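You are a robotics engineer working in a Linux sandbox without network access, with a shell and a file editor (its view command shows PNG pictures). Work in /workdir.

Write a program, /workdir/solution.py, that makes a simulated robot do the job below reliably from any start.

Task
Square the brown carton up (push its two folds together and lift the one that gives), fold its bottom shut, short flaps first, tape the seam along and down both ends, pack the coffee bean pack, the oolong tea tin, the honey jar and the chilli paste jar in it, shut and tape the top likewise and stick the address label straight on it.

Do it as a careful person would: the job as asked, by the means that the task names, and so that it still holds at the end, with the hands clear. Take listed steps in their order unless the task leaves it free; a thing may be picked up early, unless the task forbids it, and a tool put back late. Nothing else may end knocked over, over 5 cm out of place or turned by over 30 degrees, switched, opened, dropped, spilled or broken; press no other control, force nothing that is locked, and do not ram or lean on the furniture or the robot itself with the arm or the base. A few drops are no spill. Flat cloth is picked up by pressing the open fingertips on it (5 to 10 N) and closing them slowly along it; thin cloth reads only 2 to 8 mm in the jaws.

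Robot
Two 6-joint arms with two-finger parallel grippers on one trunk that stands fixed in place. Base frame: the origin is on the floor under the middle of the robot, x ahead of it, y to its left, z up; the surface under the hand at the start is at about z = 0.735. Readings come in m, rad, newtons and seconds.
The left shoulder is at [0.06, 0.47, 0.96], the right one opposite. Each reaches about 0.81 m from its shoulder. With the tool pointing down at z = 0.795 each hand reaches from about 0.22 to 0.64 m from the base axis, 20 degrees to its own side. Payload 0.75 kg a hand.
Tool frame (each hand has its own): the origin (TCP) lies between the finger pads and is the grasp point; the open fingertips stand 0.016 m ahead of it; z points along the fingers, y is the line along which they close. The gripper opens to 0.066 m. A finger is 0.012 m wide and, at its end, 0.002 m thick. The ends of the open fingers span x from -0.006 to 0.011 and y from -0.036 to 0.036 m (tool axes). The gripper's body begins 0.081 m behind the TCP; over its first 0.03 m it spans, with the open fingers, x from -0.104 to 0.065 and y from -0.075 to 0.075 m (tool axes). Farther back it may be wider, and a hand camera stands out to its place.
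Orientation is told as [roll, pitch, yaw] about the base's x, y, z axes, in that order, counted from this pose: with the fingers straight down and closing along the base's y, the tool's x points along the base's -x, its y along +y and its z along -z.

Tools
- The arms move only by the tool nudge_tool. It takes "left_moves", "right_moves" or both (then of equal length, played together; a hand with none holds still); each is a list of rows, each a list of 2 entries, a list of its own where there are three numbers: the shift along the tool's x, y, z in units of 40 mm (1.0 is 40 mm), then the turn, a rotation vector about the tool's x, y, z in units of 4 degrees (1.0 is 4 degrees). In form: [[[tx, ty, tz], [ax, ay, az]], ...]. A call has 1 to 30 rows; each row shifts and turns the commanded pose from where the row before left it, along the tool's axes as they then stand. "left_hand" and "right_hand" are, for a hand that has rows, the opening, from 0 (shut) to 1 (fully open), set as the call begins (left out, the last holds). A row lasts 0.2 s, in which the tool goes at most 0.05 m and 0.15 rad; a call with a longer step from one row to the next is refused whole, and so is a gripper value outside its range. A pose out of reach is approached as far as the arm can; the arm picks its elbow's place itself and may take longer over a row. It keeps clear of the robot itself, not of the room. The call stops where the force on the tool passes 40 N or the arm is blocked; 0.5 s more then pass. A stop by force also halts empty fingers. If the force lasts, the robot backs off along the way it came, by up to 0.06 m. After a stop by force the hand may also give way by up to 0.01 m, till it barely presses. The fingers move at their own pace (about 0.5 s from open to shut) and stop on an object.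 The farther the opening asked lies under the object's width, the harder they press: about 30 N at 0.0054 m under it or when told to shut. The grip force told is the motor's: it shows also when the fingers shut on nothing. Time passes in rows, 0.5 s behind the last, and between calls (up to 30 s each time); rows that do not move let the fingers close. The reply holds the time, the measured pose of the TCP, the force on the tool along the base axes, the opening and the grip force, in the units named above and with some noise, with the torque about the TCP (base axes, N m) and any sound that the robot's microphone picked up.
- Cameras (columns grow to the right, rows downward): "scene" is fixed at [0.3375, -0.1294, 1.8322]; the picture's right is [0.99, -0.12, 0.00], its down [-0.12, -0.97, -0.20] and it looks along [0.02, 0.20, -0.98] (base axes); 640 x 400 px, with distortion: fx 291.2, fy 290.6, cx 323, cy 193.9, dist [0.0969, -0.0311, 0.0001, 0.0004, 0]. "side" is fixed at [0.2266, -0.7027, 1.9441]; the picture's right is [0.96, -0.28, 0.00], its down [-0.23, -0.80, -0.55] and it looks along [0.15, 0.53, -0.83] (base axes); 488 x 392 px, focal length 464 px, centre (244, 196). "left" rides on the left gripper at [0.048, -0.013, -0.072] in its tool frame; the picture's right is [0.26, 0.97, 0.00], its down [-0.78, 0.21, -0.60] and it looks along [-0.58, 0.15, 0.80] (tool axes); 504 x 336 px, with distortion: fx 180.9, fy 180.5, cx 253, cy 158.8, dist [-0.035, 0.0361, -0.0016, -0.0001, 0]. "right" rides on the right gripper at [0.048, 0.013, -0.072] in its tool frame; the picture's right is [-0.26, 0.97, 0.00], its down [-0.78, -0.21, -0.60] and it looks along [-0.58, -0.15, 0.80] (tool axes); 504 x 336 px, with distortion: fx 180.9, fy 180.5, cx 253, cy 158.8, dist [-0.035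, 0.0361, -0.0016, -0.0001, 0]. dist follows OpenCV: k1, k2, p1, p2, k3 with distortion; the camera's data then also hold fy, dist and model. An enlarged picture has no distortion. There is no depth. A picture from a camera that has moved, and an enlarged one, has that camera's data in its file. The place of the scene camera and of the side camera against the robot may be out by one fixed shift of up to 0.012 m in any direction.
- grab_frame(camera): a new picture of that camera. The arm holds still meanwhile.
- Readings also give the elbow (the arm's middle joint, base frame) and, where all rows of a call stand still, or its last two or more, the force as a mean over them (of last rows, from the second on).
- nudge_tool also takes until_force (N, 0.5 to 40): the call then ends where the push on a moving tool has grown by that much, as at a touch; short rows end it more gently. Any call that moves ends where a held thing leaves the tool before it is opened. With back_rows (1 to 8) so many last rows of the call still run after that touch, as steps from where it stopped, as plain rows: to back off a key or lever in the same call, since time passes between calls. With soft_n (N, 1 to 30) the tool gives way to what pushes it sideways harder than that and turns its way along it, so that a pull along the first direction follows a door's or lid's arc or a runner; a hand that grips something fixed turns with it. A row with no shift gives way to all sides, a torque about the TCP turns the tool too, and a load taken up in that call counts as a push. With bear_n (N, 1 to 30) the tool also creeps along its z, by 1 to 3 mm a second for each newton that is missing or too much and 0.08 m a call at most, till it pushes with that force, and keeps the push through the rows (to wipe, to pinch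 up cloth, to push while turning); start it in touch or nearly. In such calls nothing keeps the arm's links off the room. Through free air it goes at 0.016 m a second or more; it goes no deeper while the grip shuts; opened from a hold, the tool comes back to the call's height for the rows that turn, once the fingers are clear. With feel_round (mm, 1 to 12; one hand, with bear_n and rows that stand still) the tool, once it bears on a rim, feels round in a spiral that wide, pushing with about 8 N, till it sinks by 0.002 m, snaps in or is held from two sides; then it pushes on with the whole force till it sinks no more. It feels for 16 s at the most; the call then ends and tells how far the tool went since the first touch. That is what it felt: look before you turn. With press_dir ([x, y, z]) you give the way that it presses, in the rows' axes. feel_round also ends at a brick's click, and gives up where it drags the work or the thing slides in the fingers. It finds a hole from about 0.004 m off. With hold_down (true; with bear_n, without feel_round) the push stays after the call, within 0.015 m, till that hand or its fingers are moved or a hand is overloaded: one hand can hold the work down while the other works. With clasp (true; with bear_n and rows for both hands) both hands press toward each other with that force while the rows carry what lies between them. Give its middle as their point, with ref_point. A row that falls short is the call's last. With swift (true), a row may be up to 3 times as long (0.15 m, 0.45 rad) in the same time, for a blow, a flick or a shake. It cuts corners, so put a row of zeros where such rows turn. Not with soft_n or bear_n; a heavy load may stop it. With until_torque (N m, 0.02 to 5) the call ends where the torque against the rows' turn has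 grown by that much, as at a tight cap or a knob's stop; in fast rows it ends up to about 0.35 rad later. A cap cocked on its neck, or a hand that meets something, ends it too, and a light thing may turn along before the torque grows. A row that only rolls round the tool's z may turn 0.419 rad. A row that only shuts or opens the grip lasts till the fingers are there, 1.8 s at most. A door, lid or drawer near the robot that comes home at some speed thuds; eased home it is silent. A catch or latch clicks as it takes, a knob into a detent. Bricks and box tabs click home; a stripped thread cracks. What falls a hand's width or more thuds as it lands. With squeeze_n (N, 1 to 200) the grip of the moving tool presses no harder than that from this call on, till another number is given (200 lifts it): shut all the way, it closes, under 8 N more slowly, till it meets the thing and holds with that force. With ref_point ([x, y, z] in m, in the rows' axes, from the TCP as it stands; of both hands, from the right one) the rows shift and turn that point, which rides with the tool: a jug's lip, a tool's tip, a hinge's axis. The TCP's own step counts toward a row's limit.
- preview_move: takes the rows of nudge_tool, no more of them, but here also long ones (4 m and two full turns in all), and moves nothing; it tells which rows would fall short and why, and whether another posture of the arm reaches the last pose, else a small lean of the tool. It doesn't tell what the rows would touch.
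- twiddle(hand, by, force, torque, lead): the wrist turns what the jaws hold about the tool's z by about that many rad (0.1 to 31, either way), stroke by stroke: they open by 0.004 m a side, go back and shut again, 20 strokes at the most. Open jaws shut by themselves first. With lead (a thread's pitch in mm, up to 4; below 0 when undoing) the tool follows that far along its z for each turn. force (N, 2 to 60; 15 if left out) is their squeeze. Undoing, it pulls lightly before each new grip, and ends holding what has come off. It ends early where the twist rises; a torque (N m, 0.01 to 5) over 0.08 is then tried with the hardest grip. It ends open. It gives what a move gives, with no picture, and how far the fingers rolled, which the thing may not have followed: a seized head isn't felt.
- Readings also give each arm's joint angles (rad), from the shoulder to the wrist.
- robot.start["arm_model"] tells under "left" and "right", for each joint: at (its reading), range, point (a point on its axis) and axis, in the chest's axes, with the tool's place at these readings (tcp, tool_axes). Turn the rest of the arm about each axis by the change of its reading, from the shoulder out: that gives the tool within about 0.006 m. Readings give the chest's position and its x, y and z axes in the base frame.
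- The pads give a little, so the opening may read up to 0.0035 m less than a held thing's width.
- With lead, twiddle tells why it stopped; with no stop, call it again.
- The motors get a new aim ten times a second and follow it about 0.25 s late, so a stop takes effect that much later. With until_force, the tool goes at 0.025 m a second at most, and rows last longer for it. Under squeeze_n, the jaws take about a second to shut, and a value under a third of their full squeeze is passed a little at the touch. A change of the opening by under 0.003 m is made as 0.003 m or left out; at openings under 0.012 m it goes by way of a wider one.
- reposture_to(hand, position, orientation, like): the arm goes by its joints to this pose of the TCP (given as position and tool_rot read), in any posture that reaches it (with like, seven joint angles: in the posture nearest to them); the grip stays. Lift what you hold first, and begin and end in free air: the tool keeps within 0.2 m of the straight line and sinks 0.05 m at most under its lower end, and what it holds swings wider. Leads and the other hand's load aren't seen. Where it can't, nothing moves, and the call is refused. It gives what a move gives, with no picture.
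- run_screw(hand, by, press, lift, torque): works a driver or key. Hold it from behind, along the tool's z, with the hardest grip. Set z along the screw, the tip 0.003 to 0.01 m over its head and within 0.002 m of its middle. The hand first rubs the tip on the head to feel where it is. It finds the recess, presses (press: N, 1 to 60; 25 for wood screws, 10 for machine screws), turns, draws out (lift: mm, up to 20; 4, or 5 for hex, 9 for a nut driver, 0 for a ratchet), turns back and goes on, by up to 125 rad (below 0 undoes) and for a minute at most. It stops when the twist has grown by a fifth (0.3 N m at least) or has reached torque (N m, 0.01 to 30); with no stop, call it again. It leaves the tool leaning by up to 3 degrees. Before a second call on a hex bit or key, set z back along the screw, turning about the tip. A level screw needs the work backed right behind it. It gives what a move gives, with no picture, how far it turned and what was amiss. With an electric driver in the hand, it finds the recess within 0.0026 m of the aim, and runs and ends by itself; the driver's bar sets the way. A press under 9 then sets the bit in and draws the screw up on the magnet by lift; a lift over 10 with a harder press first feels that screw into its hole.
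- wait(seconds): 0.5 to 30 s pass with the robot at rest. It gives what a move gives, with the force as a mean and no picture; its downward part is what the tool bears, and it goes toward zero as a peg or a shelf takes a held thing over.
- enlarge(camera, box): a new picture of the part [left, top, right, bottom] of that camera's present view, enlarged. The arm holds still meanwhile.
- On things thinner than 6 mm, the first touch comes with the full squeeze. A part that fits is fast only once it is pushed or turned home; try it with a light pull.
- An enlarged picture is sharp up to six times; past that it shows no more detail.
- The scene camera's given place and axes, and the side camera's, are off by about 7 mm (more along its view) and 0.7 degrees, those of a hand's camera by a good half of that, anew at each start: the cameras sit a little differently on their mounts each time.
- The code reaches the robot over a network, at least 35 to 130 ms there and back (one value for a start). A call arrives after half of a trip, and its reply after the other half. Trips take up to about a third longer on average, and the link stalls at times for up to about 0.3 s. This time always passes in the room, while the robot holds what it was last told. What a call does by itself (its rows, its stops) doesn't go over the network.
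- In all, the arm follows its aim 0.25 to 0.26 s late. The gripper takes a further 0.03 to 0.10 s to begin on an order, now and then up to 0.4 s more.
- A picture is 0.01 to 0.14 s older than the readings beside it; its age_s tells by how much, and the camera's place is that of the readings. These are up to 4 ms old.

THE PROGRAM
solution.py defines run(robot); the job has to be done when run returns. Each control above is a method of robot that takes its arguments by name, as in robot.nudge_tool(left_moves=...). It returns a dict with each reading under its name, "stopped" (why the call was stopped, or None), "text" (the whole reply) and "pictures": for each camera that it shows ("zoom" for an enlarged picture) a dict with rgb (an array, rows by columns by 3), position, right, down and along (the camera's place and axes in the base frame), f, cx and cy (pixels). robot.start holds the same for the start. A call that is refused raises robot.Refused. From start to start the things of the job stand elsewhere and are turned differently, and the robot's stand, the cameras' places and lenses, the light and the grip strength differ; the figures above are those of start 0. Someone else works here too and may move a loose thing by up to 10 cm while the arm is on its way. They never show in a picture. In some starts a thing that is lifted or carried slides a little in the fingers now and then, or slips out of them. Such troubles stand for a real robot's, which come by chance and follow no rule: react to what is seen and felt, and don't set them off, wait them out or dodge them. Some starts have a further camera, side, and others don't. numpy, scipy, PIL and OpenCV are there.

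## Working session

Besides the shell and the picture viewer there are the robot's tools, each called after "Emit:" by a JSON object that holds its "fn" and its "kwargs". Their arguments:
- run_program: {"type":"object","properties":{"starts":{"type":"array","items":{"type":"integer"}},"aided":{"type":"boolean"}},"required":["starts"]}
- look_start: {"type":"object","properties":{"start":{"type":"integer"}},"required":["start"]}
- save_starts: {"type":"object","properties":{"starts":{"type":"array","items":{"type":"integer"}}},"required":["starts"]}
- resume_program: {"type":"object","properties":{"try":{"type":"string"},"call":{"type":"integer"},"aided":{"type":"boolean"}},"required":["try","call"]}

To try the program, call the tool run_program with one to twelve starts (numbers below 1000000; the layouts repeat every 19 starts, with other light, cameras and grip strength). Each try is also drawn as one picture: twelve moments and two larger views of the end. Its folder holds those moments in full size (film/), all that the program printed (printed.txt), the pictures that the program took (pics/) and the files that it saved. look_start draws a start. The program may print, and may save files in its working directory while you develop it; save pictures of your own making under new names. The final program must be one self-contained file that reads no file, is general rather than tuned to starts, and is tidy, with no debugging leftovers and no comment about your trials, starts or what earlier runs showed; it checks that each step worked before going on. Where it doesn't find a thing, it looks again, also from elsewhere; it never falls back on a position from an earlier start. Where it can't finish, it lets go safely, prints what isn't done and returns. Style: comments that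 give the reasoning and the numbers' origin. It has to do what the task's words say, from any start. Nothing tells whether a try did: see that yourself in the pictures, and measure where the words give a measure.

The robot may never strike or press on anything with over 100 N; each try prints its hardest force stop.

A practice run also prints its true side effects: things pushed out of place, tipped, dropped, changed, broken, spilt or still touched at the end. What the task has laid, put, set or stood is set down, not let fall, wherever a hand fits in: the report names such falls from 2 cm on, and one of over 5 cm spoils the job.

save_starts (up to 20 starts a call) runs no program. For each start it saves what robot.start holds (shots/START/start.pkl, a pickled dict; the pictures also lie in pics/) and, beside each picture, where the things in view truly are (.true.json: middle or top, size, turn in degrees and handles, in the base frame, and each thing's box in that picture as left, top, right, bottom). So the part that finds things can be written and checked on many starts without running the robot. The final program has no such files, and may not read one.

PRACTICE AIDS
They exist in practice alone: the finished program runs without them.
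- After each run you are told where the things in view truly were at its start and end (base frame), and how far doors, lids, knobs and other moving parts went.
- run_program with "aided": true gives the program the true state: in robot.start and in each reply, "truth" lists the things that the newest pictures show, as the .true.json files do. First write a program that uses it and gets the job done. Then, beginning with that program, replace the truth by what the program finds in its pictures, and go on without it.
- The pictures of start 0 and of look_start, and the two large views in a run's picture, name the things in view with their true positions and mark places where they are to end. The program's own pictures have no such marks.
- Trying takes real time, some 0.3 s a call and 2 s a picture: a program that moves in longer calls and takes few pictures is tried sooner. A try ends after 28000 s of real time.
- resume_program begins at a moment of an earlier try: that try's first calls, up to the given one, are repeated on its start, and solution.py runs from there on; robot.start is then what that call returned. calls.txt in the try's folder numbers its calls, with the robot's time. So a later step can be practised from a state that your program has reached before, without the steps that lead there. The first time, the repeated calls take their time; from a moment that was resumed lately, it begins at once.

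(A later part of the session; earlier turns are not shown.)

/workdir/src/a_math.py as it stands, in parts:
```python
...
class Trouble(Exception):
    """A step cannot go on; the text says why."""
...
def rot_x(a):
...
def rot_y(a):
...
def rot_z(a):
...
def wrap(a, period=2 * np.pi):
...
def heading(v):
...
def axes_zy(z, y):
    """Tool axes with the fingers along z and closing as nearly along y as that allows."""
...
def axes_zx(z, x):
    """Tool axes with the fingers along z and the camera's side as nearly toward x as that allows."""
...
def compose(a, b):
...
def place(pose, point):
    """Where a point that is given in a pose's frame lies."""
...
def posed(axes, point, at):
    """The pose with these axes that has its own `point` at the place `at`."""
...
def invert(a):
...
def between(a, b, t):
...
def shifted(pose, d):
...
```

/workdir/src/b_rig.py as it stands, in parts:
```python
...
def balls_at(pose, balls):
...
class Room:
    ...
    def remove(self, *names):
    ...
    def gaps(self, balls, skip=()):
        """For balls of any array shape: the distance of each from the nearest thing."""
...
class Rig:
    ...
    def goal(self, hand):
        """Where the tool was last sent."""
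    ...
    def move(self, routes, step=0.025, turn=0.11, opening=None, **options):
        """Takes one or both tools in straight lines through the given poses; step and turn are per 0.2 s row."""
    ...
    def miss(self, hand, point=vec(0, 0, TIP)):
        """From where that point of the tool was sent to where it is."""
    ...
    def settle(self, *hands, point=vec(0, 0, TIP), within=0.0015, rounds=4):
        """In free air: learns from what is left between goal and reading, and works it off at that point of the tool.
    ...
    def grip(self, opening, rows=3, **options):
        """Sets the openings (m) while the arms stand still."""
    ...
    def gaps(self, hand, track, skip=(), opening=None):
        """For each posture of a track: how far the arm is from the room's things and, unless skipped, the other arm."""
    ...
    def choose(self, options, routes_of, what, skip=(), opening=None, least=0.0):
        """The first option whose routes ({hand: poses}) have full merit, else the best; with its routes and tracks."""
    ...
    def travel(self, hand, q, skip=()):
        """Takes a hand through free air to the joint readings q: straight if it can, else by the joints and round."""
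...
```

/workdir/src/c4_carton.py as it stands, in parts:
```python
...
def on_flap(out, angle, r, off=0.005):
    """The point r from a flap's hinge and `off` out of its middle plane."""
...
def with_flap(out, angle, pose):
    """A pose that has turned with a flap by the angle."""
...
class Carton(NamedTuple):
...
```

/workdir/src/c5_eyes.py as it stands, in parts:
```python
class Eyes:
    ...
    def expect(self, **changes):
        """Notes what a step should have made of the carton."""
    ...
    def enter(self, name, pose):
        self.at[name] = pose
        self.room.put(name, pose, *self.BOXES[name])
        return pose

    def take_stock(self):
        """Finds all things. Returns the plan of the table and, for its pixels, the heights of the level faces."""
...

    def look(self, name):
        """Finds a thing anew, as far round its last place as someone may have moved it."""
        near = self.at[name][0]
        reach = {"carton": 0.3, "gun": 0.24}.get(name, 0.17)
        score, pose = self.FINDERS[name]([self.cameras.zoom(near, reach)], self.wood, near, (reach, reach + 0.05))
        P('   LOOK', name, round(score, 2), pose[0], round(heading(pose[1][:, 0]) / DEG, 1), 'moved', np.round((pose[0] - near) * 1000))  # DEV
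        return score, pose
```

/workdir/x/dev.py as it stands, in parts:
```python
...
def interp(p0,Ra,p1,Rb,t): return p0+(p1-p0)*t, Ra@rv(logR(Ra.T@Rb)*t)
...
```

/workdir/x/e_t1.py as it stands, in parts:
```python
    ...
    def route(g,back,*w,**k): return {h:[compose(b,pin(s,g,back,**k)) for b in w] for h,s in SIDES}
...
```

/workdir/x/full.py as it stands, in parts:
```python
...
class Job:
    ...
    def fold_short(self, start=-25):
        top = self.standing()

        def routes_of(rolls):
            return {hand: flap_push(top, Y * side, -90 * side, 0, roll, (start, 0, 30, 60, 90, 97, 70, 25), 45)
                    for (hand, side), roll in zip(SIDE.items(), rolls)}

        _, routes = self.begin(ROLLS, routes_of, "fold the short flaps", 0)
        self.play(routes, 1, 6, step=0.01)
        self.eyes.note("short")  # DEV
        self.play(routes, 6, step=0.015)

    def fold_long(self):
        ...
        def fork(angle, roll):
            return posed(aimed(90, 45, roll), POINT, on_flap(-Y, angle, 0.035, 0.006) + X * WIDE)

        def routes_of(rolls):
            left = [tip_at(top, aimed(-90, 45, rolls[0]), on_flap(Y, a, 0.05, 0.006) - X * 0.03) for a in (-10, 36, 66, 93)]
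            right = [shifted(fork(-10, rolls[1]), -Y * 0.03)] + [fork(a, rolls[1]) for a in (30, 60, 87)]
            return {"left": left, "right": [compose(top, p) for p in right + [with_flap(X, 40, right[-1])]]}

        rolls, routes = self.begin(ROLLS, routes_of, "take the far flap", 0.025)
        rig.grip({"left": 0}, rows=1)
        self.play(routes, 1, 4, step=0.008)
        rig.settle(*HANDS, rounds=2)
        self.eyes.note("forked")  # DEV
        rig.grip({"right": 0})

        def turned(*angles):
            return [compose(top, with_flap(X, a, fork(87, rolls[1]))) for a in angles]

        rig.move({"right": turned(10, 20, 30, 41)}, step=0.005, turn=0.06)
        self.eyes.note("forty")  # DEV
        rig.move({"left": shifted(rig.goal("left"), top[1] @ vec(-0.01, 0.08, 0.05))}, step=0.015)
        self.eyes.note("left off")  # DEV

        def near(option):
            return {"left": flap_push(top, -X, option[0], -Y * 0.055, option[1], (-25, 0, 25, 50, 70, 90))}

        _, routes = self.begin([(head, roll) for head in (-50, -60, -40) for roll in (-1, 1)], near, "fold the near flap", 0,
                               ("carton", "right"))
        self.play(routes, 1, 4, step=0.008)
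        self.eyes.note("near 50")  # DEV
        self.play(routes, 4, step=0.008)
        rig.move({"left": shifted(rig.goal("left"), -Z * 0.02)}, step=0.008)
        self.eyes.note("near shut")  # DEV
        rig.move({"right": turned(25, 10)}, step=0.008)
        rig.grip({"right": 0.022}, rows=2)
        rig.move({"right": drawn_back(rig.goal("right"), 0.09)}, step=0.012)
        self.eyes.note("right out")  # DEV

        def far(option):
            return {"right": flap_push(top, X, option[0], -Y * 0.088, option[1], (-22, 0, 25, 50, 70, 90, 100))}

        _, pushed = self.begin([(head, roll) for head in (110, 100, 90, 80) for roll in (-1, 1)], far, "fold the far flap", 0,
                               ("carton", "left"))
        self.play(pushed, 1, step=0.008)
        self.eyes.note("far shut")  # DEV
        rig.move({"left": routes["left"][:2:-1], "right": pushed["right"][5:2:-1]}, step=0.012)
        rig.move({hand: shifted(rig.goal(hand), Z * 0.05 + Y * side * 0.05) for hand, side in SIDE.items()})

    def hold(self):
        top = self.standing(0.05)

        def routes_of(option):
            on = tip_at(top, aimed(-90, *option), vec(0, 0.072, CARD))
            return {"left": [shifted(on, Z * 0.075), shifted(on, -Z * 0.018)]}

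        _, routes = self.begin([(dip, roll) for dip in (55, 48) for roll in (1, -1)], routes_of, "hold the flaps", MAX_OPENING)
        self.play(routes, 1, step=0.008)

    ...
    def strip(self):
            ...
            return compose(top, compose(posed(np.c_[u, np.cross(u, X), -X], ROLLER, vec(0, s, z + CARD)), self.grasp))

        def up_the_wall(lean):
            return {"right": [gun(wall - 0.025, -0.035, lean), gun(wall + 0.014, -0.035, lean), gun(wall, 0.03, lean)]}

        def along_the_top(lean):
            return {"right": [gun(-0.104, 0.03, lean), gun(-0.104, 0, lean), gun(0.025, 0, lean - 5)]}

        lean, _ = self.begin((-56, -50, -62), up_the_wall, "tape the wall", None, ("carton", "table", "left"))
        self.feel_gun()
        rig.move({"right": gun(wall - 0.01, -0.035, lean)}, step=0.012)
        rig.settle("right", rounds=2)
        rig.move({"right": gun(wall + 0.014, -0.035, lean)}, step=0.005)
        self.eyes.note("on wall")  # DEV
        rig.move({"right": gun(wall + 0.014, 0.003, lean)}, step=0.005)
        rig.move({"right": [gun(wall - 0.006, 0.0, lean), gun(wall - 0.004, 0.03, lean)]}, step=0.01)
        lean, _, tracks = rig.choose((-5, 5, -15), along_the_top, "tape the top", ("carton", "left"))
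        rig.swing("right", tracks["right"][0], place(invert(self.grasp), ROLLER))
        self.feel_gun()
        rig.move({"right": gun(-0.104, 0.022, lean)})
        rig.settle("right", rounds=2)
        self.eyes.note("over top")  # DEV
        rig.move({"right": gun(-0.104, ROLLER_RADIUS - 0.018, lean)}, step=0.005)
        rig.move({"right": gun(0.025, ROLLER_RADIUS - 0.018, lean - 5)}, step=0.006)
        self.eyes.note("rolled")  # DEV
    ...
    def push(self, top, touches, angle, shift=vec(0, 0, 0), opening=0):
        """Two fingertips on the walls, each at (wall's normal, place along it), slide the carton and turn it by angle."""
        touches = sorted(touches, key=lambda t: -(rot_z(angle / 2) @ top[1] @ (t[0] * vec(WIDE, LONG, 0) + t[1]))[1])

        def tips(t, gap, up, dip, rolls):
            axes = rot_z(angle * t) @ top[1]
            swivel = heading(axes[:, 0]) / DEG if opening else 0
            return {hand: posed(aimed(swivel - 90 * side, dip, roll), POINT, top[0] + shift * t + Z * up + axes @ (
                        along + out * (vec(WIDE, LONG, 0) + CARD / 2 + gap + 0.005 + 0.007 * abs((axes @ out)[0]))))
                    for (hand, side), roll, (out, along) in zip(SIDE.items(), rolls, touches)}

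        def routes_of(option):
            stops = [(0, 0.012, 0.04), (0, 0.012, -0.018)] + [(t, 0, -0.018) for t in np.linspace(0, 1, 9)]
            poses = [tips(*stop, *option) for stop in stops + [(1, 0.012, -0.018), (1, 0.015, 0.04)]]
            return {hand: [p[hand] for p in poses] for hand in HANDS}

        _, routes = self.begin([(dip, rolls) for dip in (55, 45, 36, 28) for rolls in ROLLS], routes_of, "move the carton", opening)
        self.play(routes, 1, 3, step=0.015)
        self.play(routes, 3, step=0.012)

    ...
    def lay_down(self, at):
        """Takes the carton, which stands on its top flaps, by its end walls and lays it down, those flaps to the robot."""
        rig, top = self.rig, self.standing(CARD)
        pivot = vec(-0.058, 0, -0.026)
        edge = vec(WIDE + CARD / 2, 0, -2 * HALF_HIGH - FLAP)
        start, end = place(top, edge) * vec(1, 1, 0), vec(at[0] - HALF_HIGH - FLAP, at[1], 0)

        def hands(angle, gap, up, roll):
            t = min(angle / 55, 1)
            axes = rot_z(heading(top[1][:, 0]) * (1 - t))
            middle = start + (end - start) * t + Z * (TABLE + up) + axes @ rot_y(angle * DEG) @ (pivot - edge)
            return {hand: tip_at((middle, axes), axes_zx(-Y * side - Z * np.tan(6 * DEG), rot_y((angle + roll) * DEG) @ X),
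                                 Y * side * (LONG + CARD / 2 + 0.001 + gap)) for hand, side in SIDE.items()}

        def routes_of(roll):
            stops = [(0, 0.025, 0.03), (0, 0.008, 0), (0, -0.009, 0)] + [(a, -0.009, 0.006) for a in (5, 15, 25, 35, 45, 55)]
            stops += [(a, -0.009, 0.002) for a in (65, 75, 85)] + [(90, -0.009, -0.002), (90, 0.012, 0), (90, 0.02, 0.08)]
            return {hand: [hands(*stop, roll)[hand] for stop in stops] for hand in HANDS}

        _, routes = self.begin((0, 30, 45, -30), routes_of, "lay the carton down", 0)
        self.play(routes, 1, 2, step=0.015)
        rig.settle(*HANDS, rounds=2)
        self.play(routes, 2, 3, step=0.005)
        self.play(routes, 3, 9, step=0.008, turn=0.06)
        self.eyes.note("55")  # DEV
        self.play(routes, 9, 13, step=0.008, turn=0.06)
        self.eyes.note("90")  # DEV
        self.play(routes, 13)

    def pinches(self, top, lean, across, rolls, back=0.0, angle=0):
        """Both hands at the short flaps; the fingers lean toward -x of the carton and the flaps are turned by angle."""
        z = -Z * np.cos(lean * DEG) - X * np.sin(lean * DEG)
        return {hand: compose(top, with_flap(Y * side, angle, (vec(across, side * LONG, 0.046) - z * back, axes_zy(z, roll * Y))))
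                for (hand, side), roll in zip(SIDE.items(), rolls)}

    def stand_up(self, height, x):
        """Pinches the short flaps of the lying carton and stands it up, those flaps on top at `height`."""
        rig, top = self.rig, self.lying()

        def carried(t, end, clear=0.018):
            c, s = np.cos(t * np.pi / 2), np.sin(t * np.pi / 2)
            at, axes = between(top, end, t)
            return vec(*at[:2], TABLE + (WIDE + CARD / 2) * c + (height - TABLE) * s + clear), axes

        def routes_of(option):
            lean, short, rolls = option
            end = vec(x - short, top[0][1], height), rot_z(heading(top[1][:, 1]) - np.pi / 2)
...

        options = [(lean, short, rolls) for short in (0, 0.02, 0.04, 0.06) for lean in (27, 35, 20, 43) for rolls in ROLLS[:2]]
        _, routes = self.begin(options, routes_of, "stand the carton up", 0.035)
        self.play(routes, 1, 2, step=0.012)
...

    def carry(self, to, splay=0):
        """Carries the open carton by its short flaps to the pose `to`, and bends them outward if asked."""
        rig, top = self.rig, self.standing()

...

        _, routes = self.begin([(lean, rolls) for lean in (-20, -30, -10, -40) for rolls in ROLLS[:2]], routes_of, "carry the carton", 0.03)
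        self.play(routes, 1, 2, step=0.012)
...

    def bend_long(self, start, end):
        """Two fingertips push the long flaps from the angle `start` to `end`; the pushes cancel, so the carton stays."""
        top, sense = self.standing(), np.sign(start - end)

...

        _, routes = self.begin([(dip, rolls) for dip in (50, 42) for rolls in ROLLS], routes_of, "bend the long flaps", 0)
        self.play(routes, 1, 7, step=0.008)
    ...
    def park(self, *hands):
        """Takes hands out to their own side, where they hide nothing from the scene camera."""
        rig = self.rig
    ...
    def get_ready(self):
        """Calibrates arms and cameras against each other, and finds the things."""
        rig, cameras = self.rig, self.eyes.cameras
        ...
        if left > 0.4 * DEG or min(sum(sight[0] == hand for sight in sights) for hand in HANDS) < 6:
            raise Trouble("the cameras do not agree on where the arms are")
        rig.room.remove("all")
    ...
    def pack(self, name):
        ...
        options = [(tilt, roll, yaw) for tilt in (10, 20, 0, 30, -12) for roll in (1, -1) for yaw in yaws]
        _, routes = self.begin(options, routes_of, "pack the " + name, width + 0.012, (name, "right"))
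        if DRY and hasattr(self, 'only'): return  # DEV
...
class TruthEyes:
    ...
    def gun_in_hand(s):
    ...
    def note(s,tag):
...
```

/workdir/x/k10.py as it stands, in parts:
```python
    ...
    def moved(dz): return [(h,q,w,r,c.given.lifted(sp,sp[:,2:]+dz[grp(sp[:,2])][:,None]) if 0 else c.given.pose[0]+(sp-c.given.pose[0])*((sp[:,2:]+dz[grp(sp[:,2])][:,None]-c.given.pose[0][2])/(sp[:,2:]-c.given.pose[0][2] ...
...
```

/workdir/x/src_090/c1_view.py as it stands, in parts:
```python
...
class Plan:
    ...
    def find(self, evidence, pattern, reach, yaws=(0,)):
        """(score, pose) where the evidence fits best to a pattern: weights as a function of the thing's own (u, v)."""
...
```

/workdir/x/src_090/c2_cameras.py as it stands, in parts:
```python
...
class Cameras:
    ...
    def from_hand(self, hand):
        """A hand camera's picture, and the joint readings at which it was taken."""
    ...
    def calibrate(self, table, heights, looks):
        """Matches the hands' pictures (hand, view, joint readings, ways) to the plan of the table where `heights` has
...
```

```bash
cd /workdir && cat > src/d_steps.py <<'E'


# --------------------------------------------------------------------- steps

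POINT = vec(0, 0, TIP)
SIDE = {"left": 1, "right": -1}
ROLLS = ((1, 1), (-1, -1), (1, -1), (-1, 1))
GUN_GRASP = vec(-0.073, -0.026, 0.004), rot_z(np.pi) @ DOWN
GUN_BALLS = np.array([[0.027 * np.cos(a), 0.027 * np.sin(a), 0, 0.027] for a in np.arange(8) * np.pi / 4]
                     + [[u, -0.026, 0, 0.022] for u in (-0.11, -0.145, -0.175)]
                     + [[0.07, -0.035, 0, 0.025], [0.1, -0.055, 0, 0.022]])
FINGER_ENDS = np.array([[x, y, TIP] for x in (-0.006, 0.007) for y in (-0.035, -0.033, 0.033, 0.035)])
# wall angle; left: push, height, tilt, swing, lean; right: push, share of late tilt, share of pitch; share of shift
SQUARING = np.array([(2, 0.012, 0.001, 28, 45, 0, 0.008, 0, 0, 0), (7, 0.013, 0.001, 28, 45, 0, 0.012, 0, 0, 0),
                     (12, 0.012, 0.001, 28, 45, 0, 0.013, 0, 0, 0), (20, 0.009, 0.003, 28, 45, 0, 0.011, 0, 0, 0),
                     (30, 0.006, 0.004, 28, 65, 5, 0.008, 0, 0, 0.18), (45, 0.004, 0.004, 22, 85, 18, 0.007, 0, 0.2, 0.42),
                     (60, 0.002, 0.004, 10, 90, 28, 0.006, 0.2, 0.5, 0.72), (75, 0, 0.004, 0, 90, 35, 0.005, 0.5, 0.8, 1),
                     (86, -0.001, 0.004, 0, 90, 40, 0.003, 0.8, 1, 1), (95, 0, 0, 0, 0, 0, 0.002, 1, 1, 1)])


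def aimed(head, dip, roll):
    return axes_zx(rot_z(head * DEG) @ rot_y(dip * DEG) @ X, roll * Z)


def tip_at(frame, axes, at):
    return compose(frame, posed(axes, POINT, at))


def drawn_back(pose, distance):
    return shifted(pose, -pose[1][:, 2] * distance)


def flap_push(top, out, head, along, roll, angles, steepest=50):
    return [tip_at(top, aimed(head, np.clip(28 + a / 4, 28, steepest), roll),
                   on_flap(out, a, 0.06 - 0.008 * np.clip(a / 90, 0, 1)) + along) for a in angles]


def by_hand(stops):
    """Routes out of a list of stops, each a pose for both hands."""
    return {hand: [stop[hand] for stop in stops] for hand in HANDS}


class Job:
    def __init__(self, rig, eyes):
        self.rig, self.eyes = rig, eyes

    def begin(self, name, options, routes_of, what, opening, skip=()):
        """Looks at a thing and takes the hands to the start of the best of its routes: anew, if it has moved by then."""
        for _ in range(4):
            pose = self.eyes.look(name)
            option, routes = self.rig.enter(options, partial(routes_of, pose), what, (name, *skip), opening)
            if not self.eyes.moved(name):
                self.rig.settle(*routes, rounds=3)
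                return pose, option, routes
        raise Trouble(f"the {name} does not stay in its place")

    def play(self, routes, first, last=None, **how):
        return self.rig.move({hand: route[first:last] for hand, route in routes.items()}, **how)

    def park(self, *hands):
        """Takes hands out to their own side, where they hide nothing from the scene camera."""
        rig = self.rig
        for hand in hands:
            side = SIDE[hand]
            rig.enter((0.8, 0, 1.6), lambda yaw: {hand: [(vec(0.14, 0.7 * side, 1.12), rot_z(yaw * side) @ DOWN)] * 2}, "park")

    def get_ready(self):
        """Calibrates arms and cameras against each other, and finds the things."""
        rig, cameras = self.rig, self.eyes.cameras
        # Until then the hands' places are some centimetres in doubt: they keep over all that stands on the table.
        rig.room.put("all", BASE, (vec(0.6, 0, 0.78), vec(0.6, 1, 0.05)), (vec(0.8, 0, 0.87), vec(0.17, 0.8, 0.17)),
                     (vec(0.8, 0.8, 1), vec(0.31, 0.29, 1)))
        self.park(*HANDS)
        table, heights = self.eyes.take_stock()
        looks = []
        for hand in HANDS:
            for q in cameras.POSTURES:
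                if rig.gaps(hand, [q], HANDS)[0] > 0.015:
                    rig.travel(hand, q)
                    looks.append((hand, *cameras.from_hand(hand), rig.arms[hand].way.copy()))
            self.park(hand)
        sights, left = cameras.calibrate(table, heights, looks)
        if left > 0.4 * DEG or min(sum(sight[0] == hand for sight in sights) for hand in HANDS) < 6:
            raise Trouble("the cameras do not agree on where the arms are")
        rig.room.remove("all")
        self.eyes.take_stock()

    def work_place(self, height):
        at = self.eyes.at
        return vec(max(0.42, self.eyes.corner[0] + 0.11), max(0, at["label"][0][1] + 0.4, at["gun"][0][1] + 0.225), height), np.eye(3)

    # ------------------------------------------------------------ squaring

    def square(self):
        rig, eyes = self.rig, self.eyes
        rest = {hand: 0.0 for hand in HANDS}

        def hands(top, option, angle, gap=None, up=0.0):
            shift, along, mirror, (roll, tilt, pitch) = option
            start = eyes.carton.left_fold()
            end = vec(np.clip(0.45, start[0][0] - 0.04, start[0][0] + 0.08), start[0][1] - shift, TABLE), np.eye(3)
            push, low, left_tilt, swing, lean, right_push, late, pitched, share = (np.interp(angle, SQUARING[:, 0], column) for column in SQUARING.T[1:])
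            fold = between(start, end, share)
            across = rot_z(-mirror * swing * DEG) @ -Y
            axes = rot_x(-lean * DEG) @ axes_zy(across * np.tan(left_tilt * DEG) - Z, -across * mirror)
            corner = vec(-0.005, 0.033 * mirror, TIP)
            at = vec(along[0], -push if gap is None else gap, low - ((FINGER_ENDS - corner) @ axes[2]).min() + rest["left"] + up)
            left = compose(fold, posed(axes, corner, at))
            axes = rot_y(-pitch * pitched * DEG) @ axes_zx(Y * np.tan((15 + (tilt - 15) * late) * DEG) - Z, -X * roll)
            reach = 0.15 - right_push if gap is None else 0.152 + gap
            at = vec(along[1], -0.22, CARD + rest["right"] + up) + rot_x(-angle * DEG) @ -Y * reach
            return {"left": left, "right": compose(fold, posed(axes, vec(0, -0.033 * roll, TIP), at))}

        def routes_of(top, option):
            stops = [hands(top, option, 2, 0.008, 0.05), hands(top, option, 2, 0.006)] + [hands(top, option, a) for a in SQUARING[:-1, 0]]
            routes = by_hand(stops)
            routes["left"] += [shifted(routes["left"][-1], away) for away in (Y * 0.015, vec(0, 0.02, 0.1))]
            routes["right"] += [hands(top, option, a)["right"] for a in (95, 105, 115, 125, 137)]
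            return routes

        fold = eyes.carton.left_fold()
        wanted = np.clip(fold[0][1] - 0.11 - self.work_place(0)[0][1], 0.02, 0.11)
        shifts = sorted(np.arange(0.02, 0.111, 0.015), key=lambda s: abs(s - wanted))

        def swing_is_free(shift):
            wall = np.array([[x, np.cos(43 * DEG) * r - shift, np.sin(43 * DEG) * r, 0.012]
                             for x in np.linspace(-0.13, 0.2, 12) for r in np.linspace(0.03, 0.155, 7)])
            return rig.room.gaps(balls_at((fold[0], np.eye(3)), wall), ("carton", "table")).min() > 0

        shifts = [s for s in shifts if swing_is_free(s)][:3] or [0.11]
        options = [(shift, along, mirror, right) for shift in shifts for along in ((0, 0), (-0.03, -0.03), (0.03, 0.03))
                   for mirror in (1, -1) for right in ((1, 5, 25), (1, 22, 25), (1, 35, 25), (-1, 22, 25))]
        top, option, routes = self.begin("carton", options, routes_of, "square the carton", MAX_OPENING, ("table",))
        self.play(routes, 1, 2, step=0.012) if False else None
        rig.move(hands(top, option, 2, 0.007, 0.012), step=0.015)
        rig.settle(*HANDS)
        touch = hands(top, option, 2, 0.006)
        touch["right"] = shifted(touch["right"], -Z * 0.0082)
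        rig.move({hand: shifted(pose, -Z * 0.004) for hand, pose in touch.items()}, step=0.005)
        points = {"left": vec(-0.005, 0.033 * option[2], TIP), "right": vec(0, -0.033 * option[3][0], TIP)}
        for hand in HANDS:
            rest[hand] = place(rig.pose(hand), points[hand])[2] - place(touch[hand], points[hand])[2]
        rest["left"] += 0.001
        P('   REST', rest)  # DEV
        rig.move(hands(top, option, 2, 0.003), step=0.005)
        rig.settle("right", point=points["right"], within=vec(0.002, 0.0015, 0.0007), rounds=8)
        routes = routes_of(top, option)
        rig.move({"left": shifted(routes["left"][2], Y * 0.004)}, step=0.004)
        self.play(routes, 2, 6, step=0.006)
        P('   MISS', [np.round(rig.miss(hand, points[hand]) * 1000, 1) for hand in HANDS])  # DEV
        self.eyes.note("20")  # DEV
        self.play(routes, 6, 11, step=0.006)
        self.eyes.note("86")  # DEV
        rig.move({"left": routes["left"][11:]}, step=0.015)
        end = vec(np.clip(0.45, eyes.carton.left_fold()[0][0] - 0.04, eyes.carton.left_fold()[0][0] + 0.08), eyes.carton.left_fold()[0][1] - option[0], TABLE), np.eye(3)
        back = [hands(top, option, a, gap)["right"] for a, gap in ((125, -0.004), (110, -0.003), (100, -0.002), (92, 0), (88, 0.004))]
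        eyes.expect(**lying_at(end, 0))
        self.park("left")
        rig.move({"right": routes["right"][11:]}, step=0.006)
        self.eyes.note("137")  # DEV
        rig.move({"right": back + [shifted(back[-1], Z * 0.03)]}, step=0.006)
        eyes.expect(**lying_at(end, 6))

    # --------------------------------------------------------------- flaps

    def fold_short(self, start=-25):
        def routes_of(top, rolls):
            return {hand: flap_push(top, Y * side, -90 * side, 0, roll, (start, 0, 30, 60, 90, 97, 70, 25), 45)
                    for (hand, side), roll in zip(SIDE.items(), rolls)}

        _, _, routes = self.begin("carton", ROLLS, routes_of, "fold the short flaps", 0)
        self.play(routes, 1, 6, step=0.01)
        self.play(routes, 6, step=0.015)
        self.eyes.expect(upper=(*self.eyes.carton.upper[:2], 46, 46))

    def fold_long(self):
        rig = self.rig

        def fork(angle, roll):
            return posed(aimed(90, 45, roll), POINT, on_flap(-Y, angle, 0.035, 0.006) + X * WIDE)

        def routes_of(top, rolls):
            left = [tip_at(top, aimed(-90, 45, rolls[0]), on_flap(Y, a, 0.05, 0.006) - X * 0.03) for a in (-10, 36, 66, 93)]
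            right = [shifted(fork(-10, rolls[1]), -Y * 0.03)] + [fork(a, rolls[1]) for a in (30, 60, 87)]
            return {"left": left, "right": [compose(top, p) for p in right + [with_flap(X, 40, right[-1])]]}

        top, rolls, routes = self.begin("carton", ROLLS, routes_of, "take the far flap", 0.025)
        rig.grip({"left": 0}, rows=1)
        self.play(routes, 1, 4, step=0.008)
        rig.settle(*HANDS, rounds=2)
        rig.grip({"right": 0})
        self.eyes.note("forked")  # DEV

        def turned(*angles):
            return [compose(top, with_flap(X, a, fork(87, rolls[1]))) for a in angles]

        rig.move({"right": turned(10, 20, 30, 41)}, step=0.005, turn=0.06)
        rig.move({"left": shifted(rig.goal("left"), top[1] @ vec(-0.01, 0.08, 0.05))}, step=0.015)
        self.eyes.expect(upper=(35, 0, 50, 87))
        self.eyes.note("left off")  # DEV

        def near(option):
            return {"left": flap_push(top, -X, option[0], -Y * 0.055, option[1], (-25, 0, 25, 50, 70, 90))}

        _, routes = rig.enter([(head, roll) for head in (-50, -60, -40) for roll in (-1, 1)], near, "fold the near flap", ("carton", "right"), 0)
        rig.settle("left", rounds=3)
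        self.play(routes, 1, step=0.008)
        rig.move({"left": shifted(rig.goal("left"), -Z * 0.02)}, step=0.008)
        self.eyes.note("near shut")  # DEV
        rig.move({"right": turned(25, 10)}, step=0.008)
        rig.grip({"right": 0.022}, rows=2)
        rig.move({"right": drawn_back(rig.goal("right"), 0.09)}, step=0.012)
        self.eyes.expect(upper=(15, 90, 90, 90))

        def far(option):
            return {"right": flap_push(top, X, option[0], -Y * 0.088, option[1], (-22, 0, 25, 50, 70, 90, 100))}

        _, pushed = rig.enter([(head, roll) for head in (110, 100, 90, 80) for roll in (-1, 1)], far, "fold the far flap", ("carton", "left"), 0)
        rig.settle("right", rounds=3)
        self.play(pushed, 1, step=0.008)
        self.eyes.note("far shut")  # DEV
        rig.move({"left": routes["left"][:2:-1], "right": pushed["right"][5:2:-1]}, step=0.012)
        rig.move({hand: shifted(rig.goal(hand), Z * 0.05 + Y * side * 0.05) for hand, side in SIDE.items()})
        self.eyes.expect(upper=(48, 48, 60, 60))

    def bend_long(self, start, end, rest):
        """Two fingertips push the long flaps from the angle `start` to `end`; the pushes cancel, so the carton stays."""
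        sense = np.sign(start - end)

        def routes_of(top, option):
            dip, rolls = option
            arc = [(a, 0.06) for a in np.r_[start + 18 * sense, np.linspace(start, end, 5), np.linspace(end, start, 4)[1:3]]]
            return {hand: [shifted(tip_at(top, aimed(-90 * side, dip, roll), on_flap(X * side, a, r, -0.007 * sense) + Y * side * 0.004), Z * up)
                           for (a, r), up in zip([arc[0]] + arc + [arc[-1]], [0.045] + [0] * len(arc) + [0.06])]
                    for (hand, side), roll in zip(SIDE.items(), rolls)}

        _, _, routes = self.begin("carton", [(dip, rolls) for dip in (50, 42) for rolls in ROLLS], routes_of, "bend the long flaps", 0)
        self.play(routes, 1, 7, step=0.008)
        self.play(routes, 7, step=0.012)
        self.eyes.expect(upper=(rest, rest, *self.eyes.carton.upper[2:]))

    # -------------------------------------------------------------- taping

    def hold(self):
        def routes_of(top, option):
            on = tip_at(top, aimed(-90, *option), vec(0, 0.072, CARD))
            return {"left": [shifted(on, Z * 0.075), shifted(on, -Z * 0.018)]}

        _, _, routes = self.begin("carton", [(dip, roll) for dip in (55, 48) for roll in (1, -1)], routes_of, "hold the flaps", MAX_OPENING)
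        self.play(routes, 1, step=0.008)
        self.eyes.expect(upper=(90,) * 4)

    def take_gun(self):
        rig = self.rig

        def routes_of(gun, _):
            return {"right": [shifted(compose(gun, GUN_GRASP), Z * up) for up in (0.07, 0, 0.04, 0.16)]}

        self.gun_place, _, routes = self.begin("gun", [0], routes_of, "take the tape gun", 0.045)
        self.play(routes, 1, 2, step=0.012)
        rig.settle("right")
        rig.grip({"right": 0}, rows=5)
        self.play(routes, 2, step=0.015)
        rig.room.remove("gun")
        self.grasp = GUN_GRASP
        self.feel_gun()

    def feel_gun(self):
        self.grasp = self.eyes.gun_in_hand(self.grasp)
        self.rig.arms["right"].load = balls_at(invert(self.grasp), GUN_BALLS)

    def return_gun(self):
        rig = self.rig
        droop = np.arctan2(self.grasp[1][0, 2], -self.grasp[1][2, 2])
        nose = vec(ROLLER[0] + ROLLER_RADIUS, 0, -0.029)

        def down(angle):
            at = nose + rot_y(angle) @ (self.grasp[0] * vec(1, 1, 0) + Z * GUN_GRASP[0][2] - nose)
            return compose(self.gun_place, (at, GUN_GRASP[1]))

        rig.enter([0], lambda _: {"right": [shifted(down(droop), Z * 0.04)] * 2}, "put the tape gun back")
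        rig.settle("right", rounds=3)
        rig.move({"right": [down(droop * t) for t in (1, 0.75, 0.5, 0.25, 0.05)]}, step=0.01)
        rig.move({"right": shifted(down(0), -Z * 0.002)}, step=0.004)
        rig.grip({"right": 0.045})
        rig.arms["right"].load = NO_BALLS
        rig.move({"right": shifted(rig.goal("right"), Z * 0.1)})
        self.eyes.enter("gun", self.gun_place)

    def strip(self):
        rig, top = self.rig, self.eyes.look("carton")
        wall = -(LONG + CARD / 2 + ROLLER_RADIUS)

        def gun(s, z, lean):
            u = -Z * np.cos(lean * DEG) - Y * np.sin(lean * DEG)
            return compose(top, compose(posed(np.c_[u, np.cross(u, X), -X], ROLLER, vec(0, s, z + CARD)), self.grasp))

        def up_the_wall(lean):
            return {"right": [gun(wall - 0.025, -0.035, lean), gun(wall + 0.014, -0.035, lean), gun(wall, 0.03, lean)]}

        def along_the_top(lean):
            return {"right": [gun(-0.104, 0.03, lean), gun(-0.104, 0, lean), gun(0.025, 0, lean - 5)]}

        lean, _ = rig.enter((-56, -50, -62), up_the_wall, "tape the wall", ("carton", "table", "left"))
        rig.settle("right", rounds=3)
        self.feel_gun()
        rig.move({"right": gun(wall - 0.01, -0.035, lean)}, step=0.012)
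        rig.settle("right", rounds=2)
        rig.move({"right": gun(wall + 0.014, -0.035, lean)}, step=0.005)
        self.eyes.note("on wall")  # DEV
        rig.move({"right": gun(wall + 0.014, 0.003, lean)}, step=0.005)
        rig.move({"right": [gun(wall - 0.006, 0.0, lean), gun(wall - 0.004, 0.03, lean)]}, step=0.01)
        lean, _, tracks = rig.choose((-5, 5, -15), along_the_top, "tape the top", ("carton", "left"))
        rig.swing("right", tracks["right"][0], place(invert(self.grasp), ROLLER))
        self.feel_gun()
        rig.move({"right": gun(-0.104, 0.022, lean)})
        rig.settle("right", rounds=2)
        rig.move({"right": gun(-0.104, ROLLER_RADIUS - 0.018, lean)}, step=0.005)
        rig.move({"right": gun(0.025, ROLLER_RADIUS - 0.018, lean - 5)}, step=0.006)
        self.eyes.note("rolled")  # DEV
        rig.move({"right": [gun(0.01, 0.04, lean - 5), gun(-0.1, 0.1, lean - 5)]}, step=0.012)
        self.feel_gun()
        rig.move({"left": shifted(rig.goal("left"), Z * 0.09 + Y * 0.03)}, step=0.015)

    # ------------------------------------------------------ moving the carton

    def push(self, plan, opening=0):
        """Two fingertips on the walls slide and turn the carton. plan(top) gives the touches, each (wall's normal,
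        place along it), the angle and the shift."""
        def routes_of(top, option):
            dip, rolls = option
            touches, angle, shift = plan(top)
            touches = sorted(touches, key=lambda t: -(rot_z(angle / 2) @ top[1] @ (t[0] * vec(WIDE, LONG, 0) + t[1]))[1])

            def tips(t, gap, up):
                axes = rot_z(angle * t) @ top[1]
                swivel = heading(axes[:, 0]) / DEG if opening else 0
                return {hand: posed(aimed(swivel - 90 * side, dip, roll), POINT, top[0] + shift * t + Z * up + axes @ (
                            along + out * (vec(WIDE, LONG, 0) + CARD / 2 + gap + 0.005 + 0.007 * abs((axes @ out)[0]))))
                        for (hand, side), roll, (out, along) in zip(SIDE.items(), rolls, touches)}

            stops = [(0, 0.012, 0.04), (0, 0.012, -0.018)] + [(t, 0, -0.018) for t in np.linspace(0, 1, 9)]
            return by_hand([tips(*stop) for stop in stops + [(1, 0.012, -0.018), (1, 0.015, 0.04)]])

        top, _, routes = self.begin("carton", [(dip, rolls) for dip in (55, 45, 36, 28) for rolls in ROLLS], routes_of, "move the carton", opening)
        self.play(routes, 1, 3, step=0.015)
        self.play(routes, 3, step=0.012)
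        _, angle, shift = plan(top)
        self.eyes.expect(top=(top[0] + shift, rot_z(angle) @ top[1]))

    def turn(self, out, yaw, to):
        """Turns the carton to the heading `yaw`, by pushing on two walls like a spanner."""
        def plan(top):
            angle = wrap(yaw - heading(top[1][:, 0]))
            along = np.cross(Z, out) * np.sign(angle) * (0.06 if out[0] else 0.045)
            return [(out, along), (-out, -along)], angle, (to[0] - top[0]) * (X + Y)

        self.push(plan)

    def turn_round(self, to):
        self.turn(X, 100 * DEG, to)
        self.turn(Y, np.pi, to)
        at, axes = self.eyes.carton.top
        self.eyes.expect(top=(at, axes @ rot_z(np.pi)))

    def shove(self, to):
        def off(top):
            return (to[0] - top[0]) * (X + Y), -heading(top[1][:, 0])

        for _ in range(4):
            shift, askew = off(self.eyes.look("carton"))
            out = -np.sign(shift[0]) * X
            if abs(askew) > 25 * DEG:
                self.turn(Y, 0, to)
            elif abs(shift[1]) > 0.015 or abs(askew) > 6 * DEG:
                self.push(lambda top: ([(Y, 0 * X), (-Y, 0 * X)], off(top)[1], off(top)[0] * Y), MAX_OPENING)
            elif abs(shift[0]) > 0.015:
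                self.push(lambda top: ([(out, Y * 0.08), (out, -Y * 0.08)], off(top)[1], off(top)[0] * X))
            else:
                return

    def lay_down(self, at):
        """Takes the carton, which stands on its top flaps, by its end walls and lays it down, those flaps to the robot."""
        rig = self.rig
        pivot = vec(-0.058, 0, -0.026)
        edge = vec(WIDE + CARD / 2, 0, -2 * HALF_HIGH - FLAP)

        def routes_of(top, roll):
            start, end = place(top, edge) * vec(1, 1, 0), vec(at[0] - HALF_HIGH - FLAP, at[1], 0)

            def hands(angle, gap, up):
                t = min(angle / 55, 1)
                axes = rot_z(heading(top[1][:, 0]) * (1 - t))
                middle = start + (end - start) * t + Z * (TABLE + up) + axes @ rot_y(angle * DEG) @ (pivot - edge)
                return {hand: tip_at((middle, axes), axes_zx(-Y * side - Z * np.tan(6 * DEG), rot_y((angle + roll) * DEG) @ X),
                                     Y * side * (LONG + CARD / 2 + 0.001 + gap)) for hand, side in SIDE.items()}

            stops = [(0, 0.025, 0.03), (0, 0.008, 0), (0, -0.009, 0)] + [(a, -0.009, 0.006) for a in (5, 15, 25, 35, 45, 55)]
            stops += [(a, -0.009, 0.002) for a in (65, 75, 85)] + [(90, -0.009, -0.002), (90, 0.012, 0), (90, 0.02, 0.08)]
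            return by_hand([hands(*stop) for stop in stops])

        _, _, routes = self.begin("carton", (0, 30, 45, -30), routes_of, "lay the carton down", 0)
        self.play(routes, 1, 2, step=0.015)
        rig.settle(*HANDS, rounds=2)
        self.play(routes, 2, 3, step=0.005)
        self.play(routes, 3, 9, step=0.008, turn=0.06)
        self.eyes.note("55")  # DEV
        self.play(routes, 9, 13, step=0.008, turn=0.06)
        self.play(routes, 13)
        self.eyes.expect(**lying_at((vec(at[0], at[1] + LONG, TABLE), np.eye(3)), 0), upper=(0,) * 4, lower=(90,) * 4)

    @staticmethod
    def pinches(top, lean, across, rolls, back=0.0, angle=0):
        """Both hands at the short flaps; the fingers lean toward -x of the carton and the flaps are turned by angle."""
        z = -Z * np.cos(lean * DEG) - X * np.sin(lean * DEG)
        return {hand: compose(top, with_flap(Y * side, angle, (vec(across, side * LONG, 0.046) - z * back, axes_zy(z, roll * Y))))
                for (hand, side), roll in zip(SIDE.items(), rolls)}

    def stand_up(self, height, x):
        """Pinches the short flaps of the lying carton and stands it up, those flaps on top at `height`."""
        rig = self.rig

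        def upright(top, short):
            return vec(x - short, top[0][1], height), rot_z(heading(top[1][:, 1]) - np.pi / 2)

        def routes_of(top, option):
            lean, short, rolls = option
            end = upright(top, short)

            def carried(t):
                at, axes = between(top, end, t)
                low = (WIDE + CARD / 2) * np.cos(t * np.pi / 2) + (height - TABLE) * np.sin(t * np.pi / 2)
                return vec(*at[:2], TABLE + low + 0.018), axes

            stops = [(top, 0.06), (top, 0)] + [(carried(t), 0) for t in np.linspace(0, 1, 9)] + [(shifted(end, -Z * 0.001), 0)]
            return by_hand([self.pinches(box, lean, 0.022, rolls, back) for box, back in stops]
                           + [self.pinches(end, 0, 0, rolls, back) for back in (0.02, 0.055)])

        options = [(lean, short, rolls) for short in (0, 0.02, 0.04, 0.06) for lean in (27, 35, 20, 43) for rolls in ROLLS[:2]]
        top, option, routes = self.begin("carton", options, routes_of, "stand the carton up", 0.035)
        self.play(routes, 1, 2, step=0.012)
        rig.settle(*HANDS)
        rig.grip({hand: 0 for hand in HANDS})
        self.eyes.note("pinched")  # DEV
        self.play(routes, 2, 11, step=0.015, turn=0.07)
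        self.eyes.note("air")  # DEV
        self.play(routes, 11, 12, step=0.004)
        rig.grip({hand: 0.025 for hand in HANDS})
        self.play(routes, 12, step=0.015)
        self.eyes.expect(top=upright(top, option[1]))

    def carry(self, to, splay=0):
        """Carries the open carton by its short flaps to the pose `to`, and bends them outward if asked."""
        rig = self.rig

        def routes_of(top, option):
            lean, rolls = option
            stops = [(top, 0.055, 0), (top, 0, 0), (shifted(top, Z * 0.012), 0, 0), (shifted(to, Z * 0.012), 0, 0), (to, 0, 0)]
            stops += [(to, 0, splay * t) for t in (0.25, 0.5, 0.75, 1, 0.75, 0.55)] + [(to, 0.06, splay * 0.55)]
            return by_hand([self.pinches(box, lean, 0, rolls, back, angle) for box, back, angle in stops])

        _, _, routes = self.begin("carton", [(lean, rolls) for lean in (-20, -30, -10, -40) for rolls in ROLLS[:2]], routes_of, "carry the carton", 0.03)
        self.play(routes, 1, 2, step=0.012)
        rig.settle(*HANDS, rounds=2)
        rig.grip({hand: 0 for hand in HANDS})
        self.play(routes, 2, 4, step=0.012)
        self.play(routes, 4, 11, step=0.006, turn=0.07)
        rig.grip({hand: 0.025 for hand in HANDS})
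        self.play(routes, 11, step=0.015)
        self.eyes.expect(top=to, upper=(0, 0, splay * 0.46, splay * 0.46))

    # ------------------------------------------------------ goods and label

    def pack(self, name):
        rig, top = self.rig, self.eyes.look("carton")
        width, length, height, slot = GOODS[name]
        floor = TABLE + 0.008 - top[0][2]
        grasp = vec(0, 0, height - 0.017)
        slide = 0.0 if slot > 0.05 else 0.011

        def routes_of(item, option):
            tilt, roll, yaw = option

            def tool(frame, at, least=-90):
                axes = axes_zx(rot_x(-max(tilt, least) * DEG) @ -Z, roll * Y)
                return compose(frame, posed(axes, vec(0, 0, TIP - 0.004), at + grasp))

            here = item[0], item[1] @ rot_z(yaw * DEG)
            over = min(slot + 0.08, 0.05)
            way = [tool(here, Z * up) for up in (0.05, 0, 0.095)]
            way += [tool((0.6 * here[0] * (X + Y) + 0.4 * top[0] * (X + Y) + Z * top[0][2], between(here, top, 0.5)[1]), Z * 0.085)]
            way += [tool(top, vec(0, over + 0.07, 0.085), 15), tool(top, vec(0, over, 0.08), 20), tool(top, vec(0, slot + slide, -0.01), 0)]
            way += [tool(top, vec(0, t, floor + up)) for t, up in (
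                (slot + slide, 0.045), (slot + slide, 0.004), (slot, 0.003), (slot, -0.001), (slot, 0.03))]
            return {"left": way + [tool(top, vec(0, over, 0.03), 15)]}

        yaws = range(0, 360, 30) if width == length else (0, 180)
        options = [(tilt, roll, yaw) for tilt in (10, 20, 0, 30, -12) for roll in (1, -1) for yaw in yaws]
        _, _, routes = self.begin(name, options, routes_of, "pack the " + name, width + 0.012, ("right",))
        self.play(routes, 1, 2, step=0.012)
        rig.settle("left", rounds=2)
        rig.grip({"left": 0}, rows=5, squeeze_n=15)
        self.play(routes, 2, 3, step=0.015)
        self.play(routes, 3, 7, step=0.018)
        rig.settle("left", rounds=3)
        self.play(routes, 7, 10, step=0.008)
        rig.settle("left", rounds=1)
        self.play(routes, 10, 11, step=0.002)
        self.eyes.note("down")  # DEV
        rig.grip({"left": width + 0.008}, squeeze_n=200)
        self.play(routes, 11, step=0.012)
        self.eyes.enter(name, compose(top, (vec(0, slot, floor), np.eye(3))))

    def stick_label(self):
        rig, arm = self.rig, self.rig.arms["right"]
        middle = vec(-0.034, 0, CARD)

        def pinch(frame, at, dip, roll, head=0):
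            return tip_at(frame, axes_zy(rot_z(head * DEG) @ rot_y(dip * DEG) @ X, roll * Z), at)

        def taking(label, option):
            return {"right": [pinch(label, vec(x, 0, z), *option) for x, z in ((-0.074, 0.0065), (-0.044, 0.0005), (-0.044, 0.006), (-0.044, 0.1))]}

        _, option, routes = self.begin("label", [(dip, roll) for dip in (42, 35) for roll in (1, -1)], taking, "take the label", 0.025)
        self.play(routes, 1, 2, step=0.008)
        rig.settle("right", rounds=3)
        self.play(routes, 2, 3, step=0.002, opening={"right": 0})
        rig.grip({"right": 0})
        self.play(routes, 3, step=0.006)
        self.eyes.note("label up")  # DEV
        tool = rig.goal("right")
        arm.load = balls_at(invert(tool), np.array([[*place(tool, POINT) + tool[1][:, 2] * vec(1, 1, 0) * r * 0.8 - Z * r * 0.8, 0.035] for r in (0.03, 0.06, 0.085)]))

        def laying(top, _):
            return {"right": [pinch(top, middle + vec(0, y, z), *option, 90) for y, z in ((-0.06, 0.13), (-0.07, 0.085), (-0.044, 0.019))]}

        top, _, routes = self.begin("carton", [0], laying, "lay the label on", None, ("table",))
        self.play(routes, 1, step=0.006)
        arm.load = NO_BALLS
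        rig.settle("right", rounds=2)
        self.eyes.note("label laid")  # DEV

        def tip(side, x, y, z, roll):
            return tip_at(top, aimed(-90 * side, 60, roll), middle + vec(x, y * side, z))

        def dabs(roll):
            return {"left": [tip(1, 0, 0.045, 0.03, roll)] + [tip(1, 0, y, z, roll) for y in (0.045, 0.022, 0) for z in (0.008, -0.008, 0.008)]}

        _, routes = rig.enter((1, -1), dabs, "press the label", ("carton", "right", *GOODS), 0)
        rig.settle("left", rounds=2)
        self.play(routes, 1, -1, step=0.006)
        rig.grip({"right": 0.012})
        rig.move({"right": drawn_back(rig.goal("right"), 0.02)}, step=0.004)
        rig.move({"right": drawn_back(rig.goal("right"), 0.05)}, step=0.01)
        rig.move({"left": shifted(rig.goal("left"), Z * 0.04)}, step=0.01)
        self.eyes.note("label free")  # DEV

        def strokes(rolls):
            stops = [(0, 0.012, 0.03)] + [(x, y, z) for x in (0, -0.027, 0.027) for y, z in ((0.007, 0.008), (0.007, -0.008), (0.052, -0.008), (0.052, 0.008))]
            return {hand: [tip(side, *stop, roll) for stop in stops + [(0.027, 0.06, 0.06)]] for (hand, side), roll in zip(SIDE.items(), rolls)}

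        _, routes = rig.enter(ROLLS, strokes, "smooth the label", ("carton", *GOODS), 0)
        rig.settle(*HANDS, rounds=2)
        self.play(routes, 1, step=0.008)

    # ----------------------------------------------------------- the whole job

    def tape(self, to):
        for half in range(2):
            if half:
                self.turn_round(to)
            self.shove(to)
            self.hold()
            self.take_gun()
            self.strip()
            self.return_gun()
            self.eyes.stage(f"strip{half}")  # DEV

    def steps(self):
        inverted, upright = self.work_place(0.912), self.work_place(0.838)
        return [("square", self.square), ("up1", partial(self.stand_up, 0.912, inverted[0][0])), ("carry1", partial(self.carry, inverted)),
                ("short1", self.fold_short), ("long1", self.fold_long), ("tape1", partial(self.tape, inverted)),
                ("lay", partial(self.lay_down, vec(0.47, inverted[0][1], 0))), ("up2", partial(self.stand_up, 0.838, 0.36)),
                ("carry2", partial(self.carry, upright, -70)), ("splay", partial(self.bend_long, 0, -70, -26)),
                ("park", partial(self.park, "right")), *((name.split()[0], partial(self.pack, name)) for name in GOODS),
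                ("unsplay", partial(self.bend_long, -26, 9, -3)), ("short2", partial(self.fold_short, -50)), ("long2", self.fold_long),
                ("tape2", partial(self.tape, upright)), ("label", self.stick_label), ("end", partial(self.park, *HANDS))]
E
sed -i '/if False else None/d' src/d_steps.py
cat >> src/c4_carton.py <<'E'

    def left_fold(self):
        """Of a lying carton: the frame on the table in the middle of its lower left edge."""
        at = place(self.top, vec(0, 0.111 + 0.075 * np.sin(self.skew * DEG), -HALF_HIGH))
        return vec(*at[:2], TABLE), rot_z(heading(self.top[1][:, 1]) - np.pi / 2)


def lying_at(fold, skew):
    """The frame and skew of a carton that lies with its lower left edge there."""
    at = vec(-HALF_HIGH, -0.111 - 0.075 * np.sin(skew * DEG), CARD / 2 + WIDE * np.cos(skew * DEG))
    return {"top": compose(fold, (at, rot_y(-np.pi / 2))), "skew": skew}
E
python3 - <<'E'
s=open('/workdir/src/c5_eyes.py').read()
s=s.replace('''        self.at[name] = pose
        self.room.put(name, pose, *self.BOXES[name])
''','''        self.at[name] = pose
        self.room.put(name, pose, *self.BOXES[name])
        if name == "carton":
            self.carton = Carton(**lying_at(compose(pose, (Y * FLAT[1] - Z * FLAT[2], np.eye(3))), 88))
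''')
s=s.replace("def look(self, name):","def find(self, name):")
open('/workdir/src/c5_eyes.py','w').write(s)
E
cat src/c5_eyes.py | head -40
```

```text
class Eyes:
    """Finds the things, keeps their last poses and enters them into the room."""

    FINDERS = {"carton": find_flat, "gun": find_gun, "label": find_label,
               **{name: partial(find_good, name=name) for name in GOODS}}
    BOXES = {"carton": [(0 * Z, FLAT)],
             "gun": [(0 * Z, vec(0.054, 0.054, GUN_HALF), 0.054), (vec(-0.125, -0.026, 0), vec(0.065, 0.01, 0.02)),
                     (vec(0.085, -0.045, 0), vec(0.033, 0.028, GUN_HALF), 0.02), (vec(-0.05, -0.005, -0.026), vec(0.022, 0.027, 0.003))],
             "label": [(vec(0.026, 0, -0.0375), vec(0.059, 0.06, 0.0375)), (0 * Z, LABEL)],
             **{name: [(Z * size[2] / 2, vec(*size[:3]) / 2, size[0] / 2 * (size[0] == size[1]))] for name, size in GOODS.items()}}

    def __init__(self, rig):
        self.rig, self.room, self.cameras = rig, rig.room, Cameras(rig)
        self.at, self.wood, self.corner, self.carton = {}, None, None, None

    def expect(self, **changes):
        """Notes what a step should have made of the carton."""
        self.carton = self.carton._replace(**changes)
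        self.room.things["carton"] = self.carton.boxes()
        return self.carton.top

    def enter(self, name, pose):
        self.at[name] = pose
        self.room.put(name, pose, *self.BOXES[name])
        if name == "carton":
            self.carton = Carton(**lying_at(compose(pose, (Y * FLAT[1] - Z * FLAT[2], np.eye(3))), 88))
        return pose

    def take_stock(self):
        """Finds all things. Returns the plan of the table and, for its pixels, the heights of the level faces."""
        views = self.cameras.survey()
        table = Plan(views, vec(0.52, 0.12, TABLE), (0.36, 0.8))
        self.wood = wood_tints(Plan(views, vec(0.48, 0.1, TABLE), (0.17, 0.5)))
        self.corner = find_corner(table, self.wood)
        # The end of a wooden wall abuts on the table's left side, from 0.29 m behind that corner.
        self.room.put("wall", (self.corner, np.eye(3)), (vec(0.48, 0.25, 0.5), vec(0.2, 0.255, 1)))
        for name, finder in self.FINDERS.items():
            # Gun and label are sought where the right hand reaches, the goods where the left does.
```

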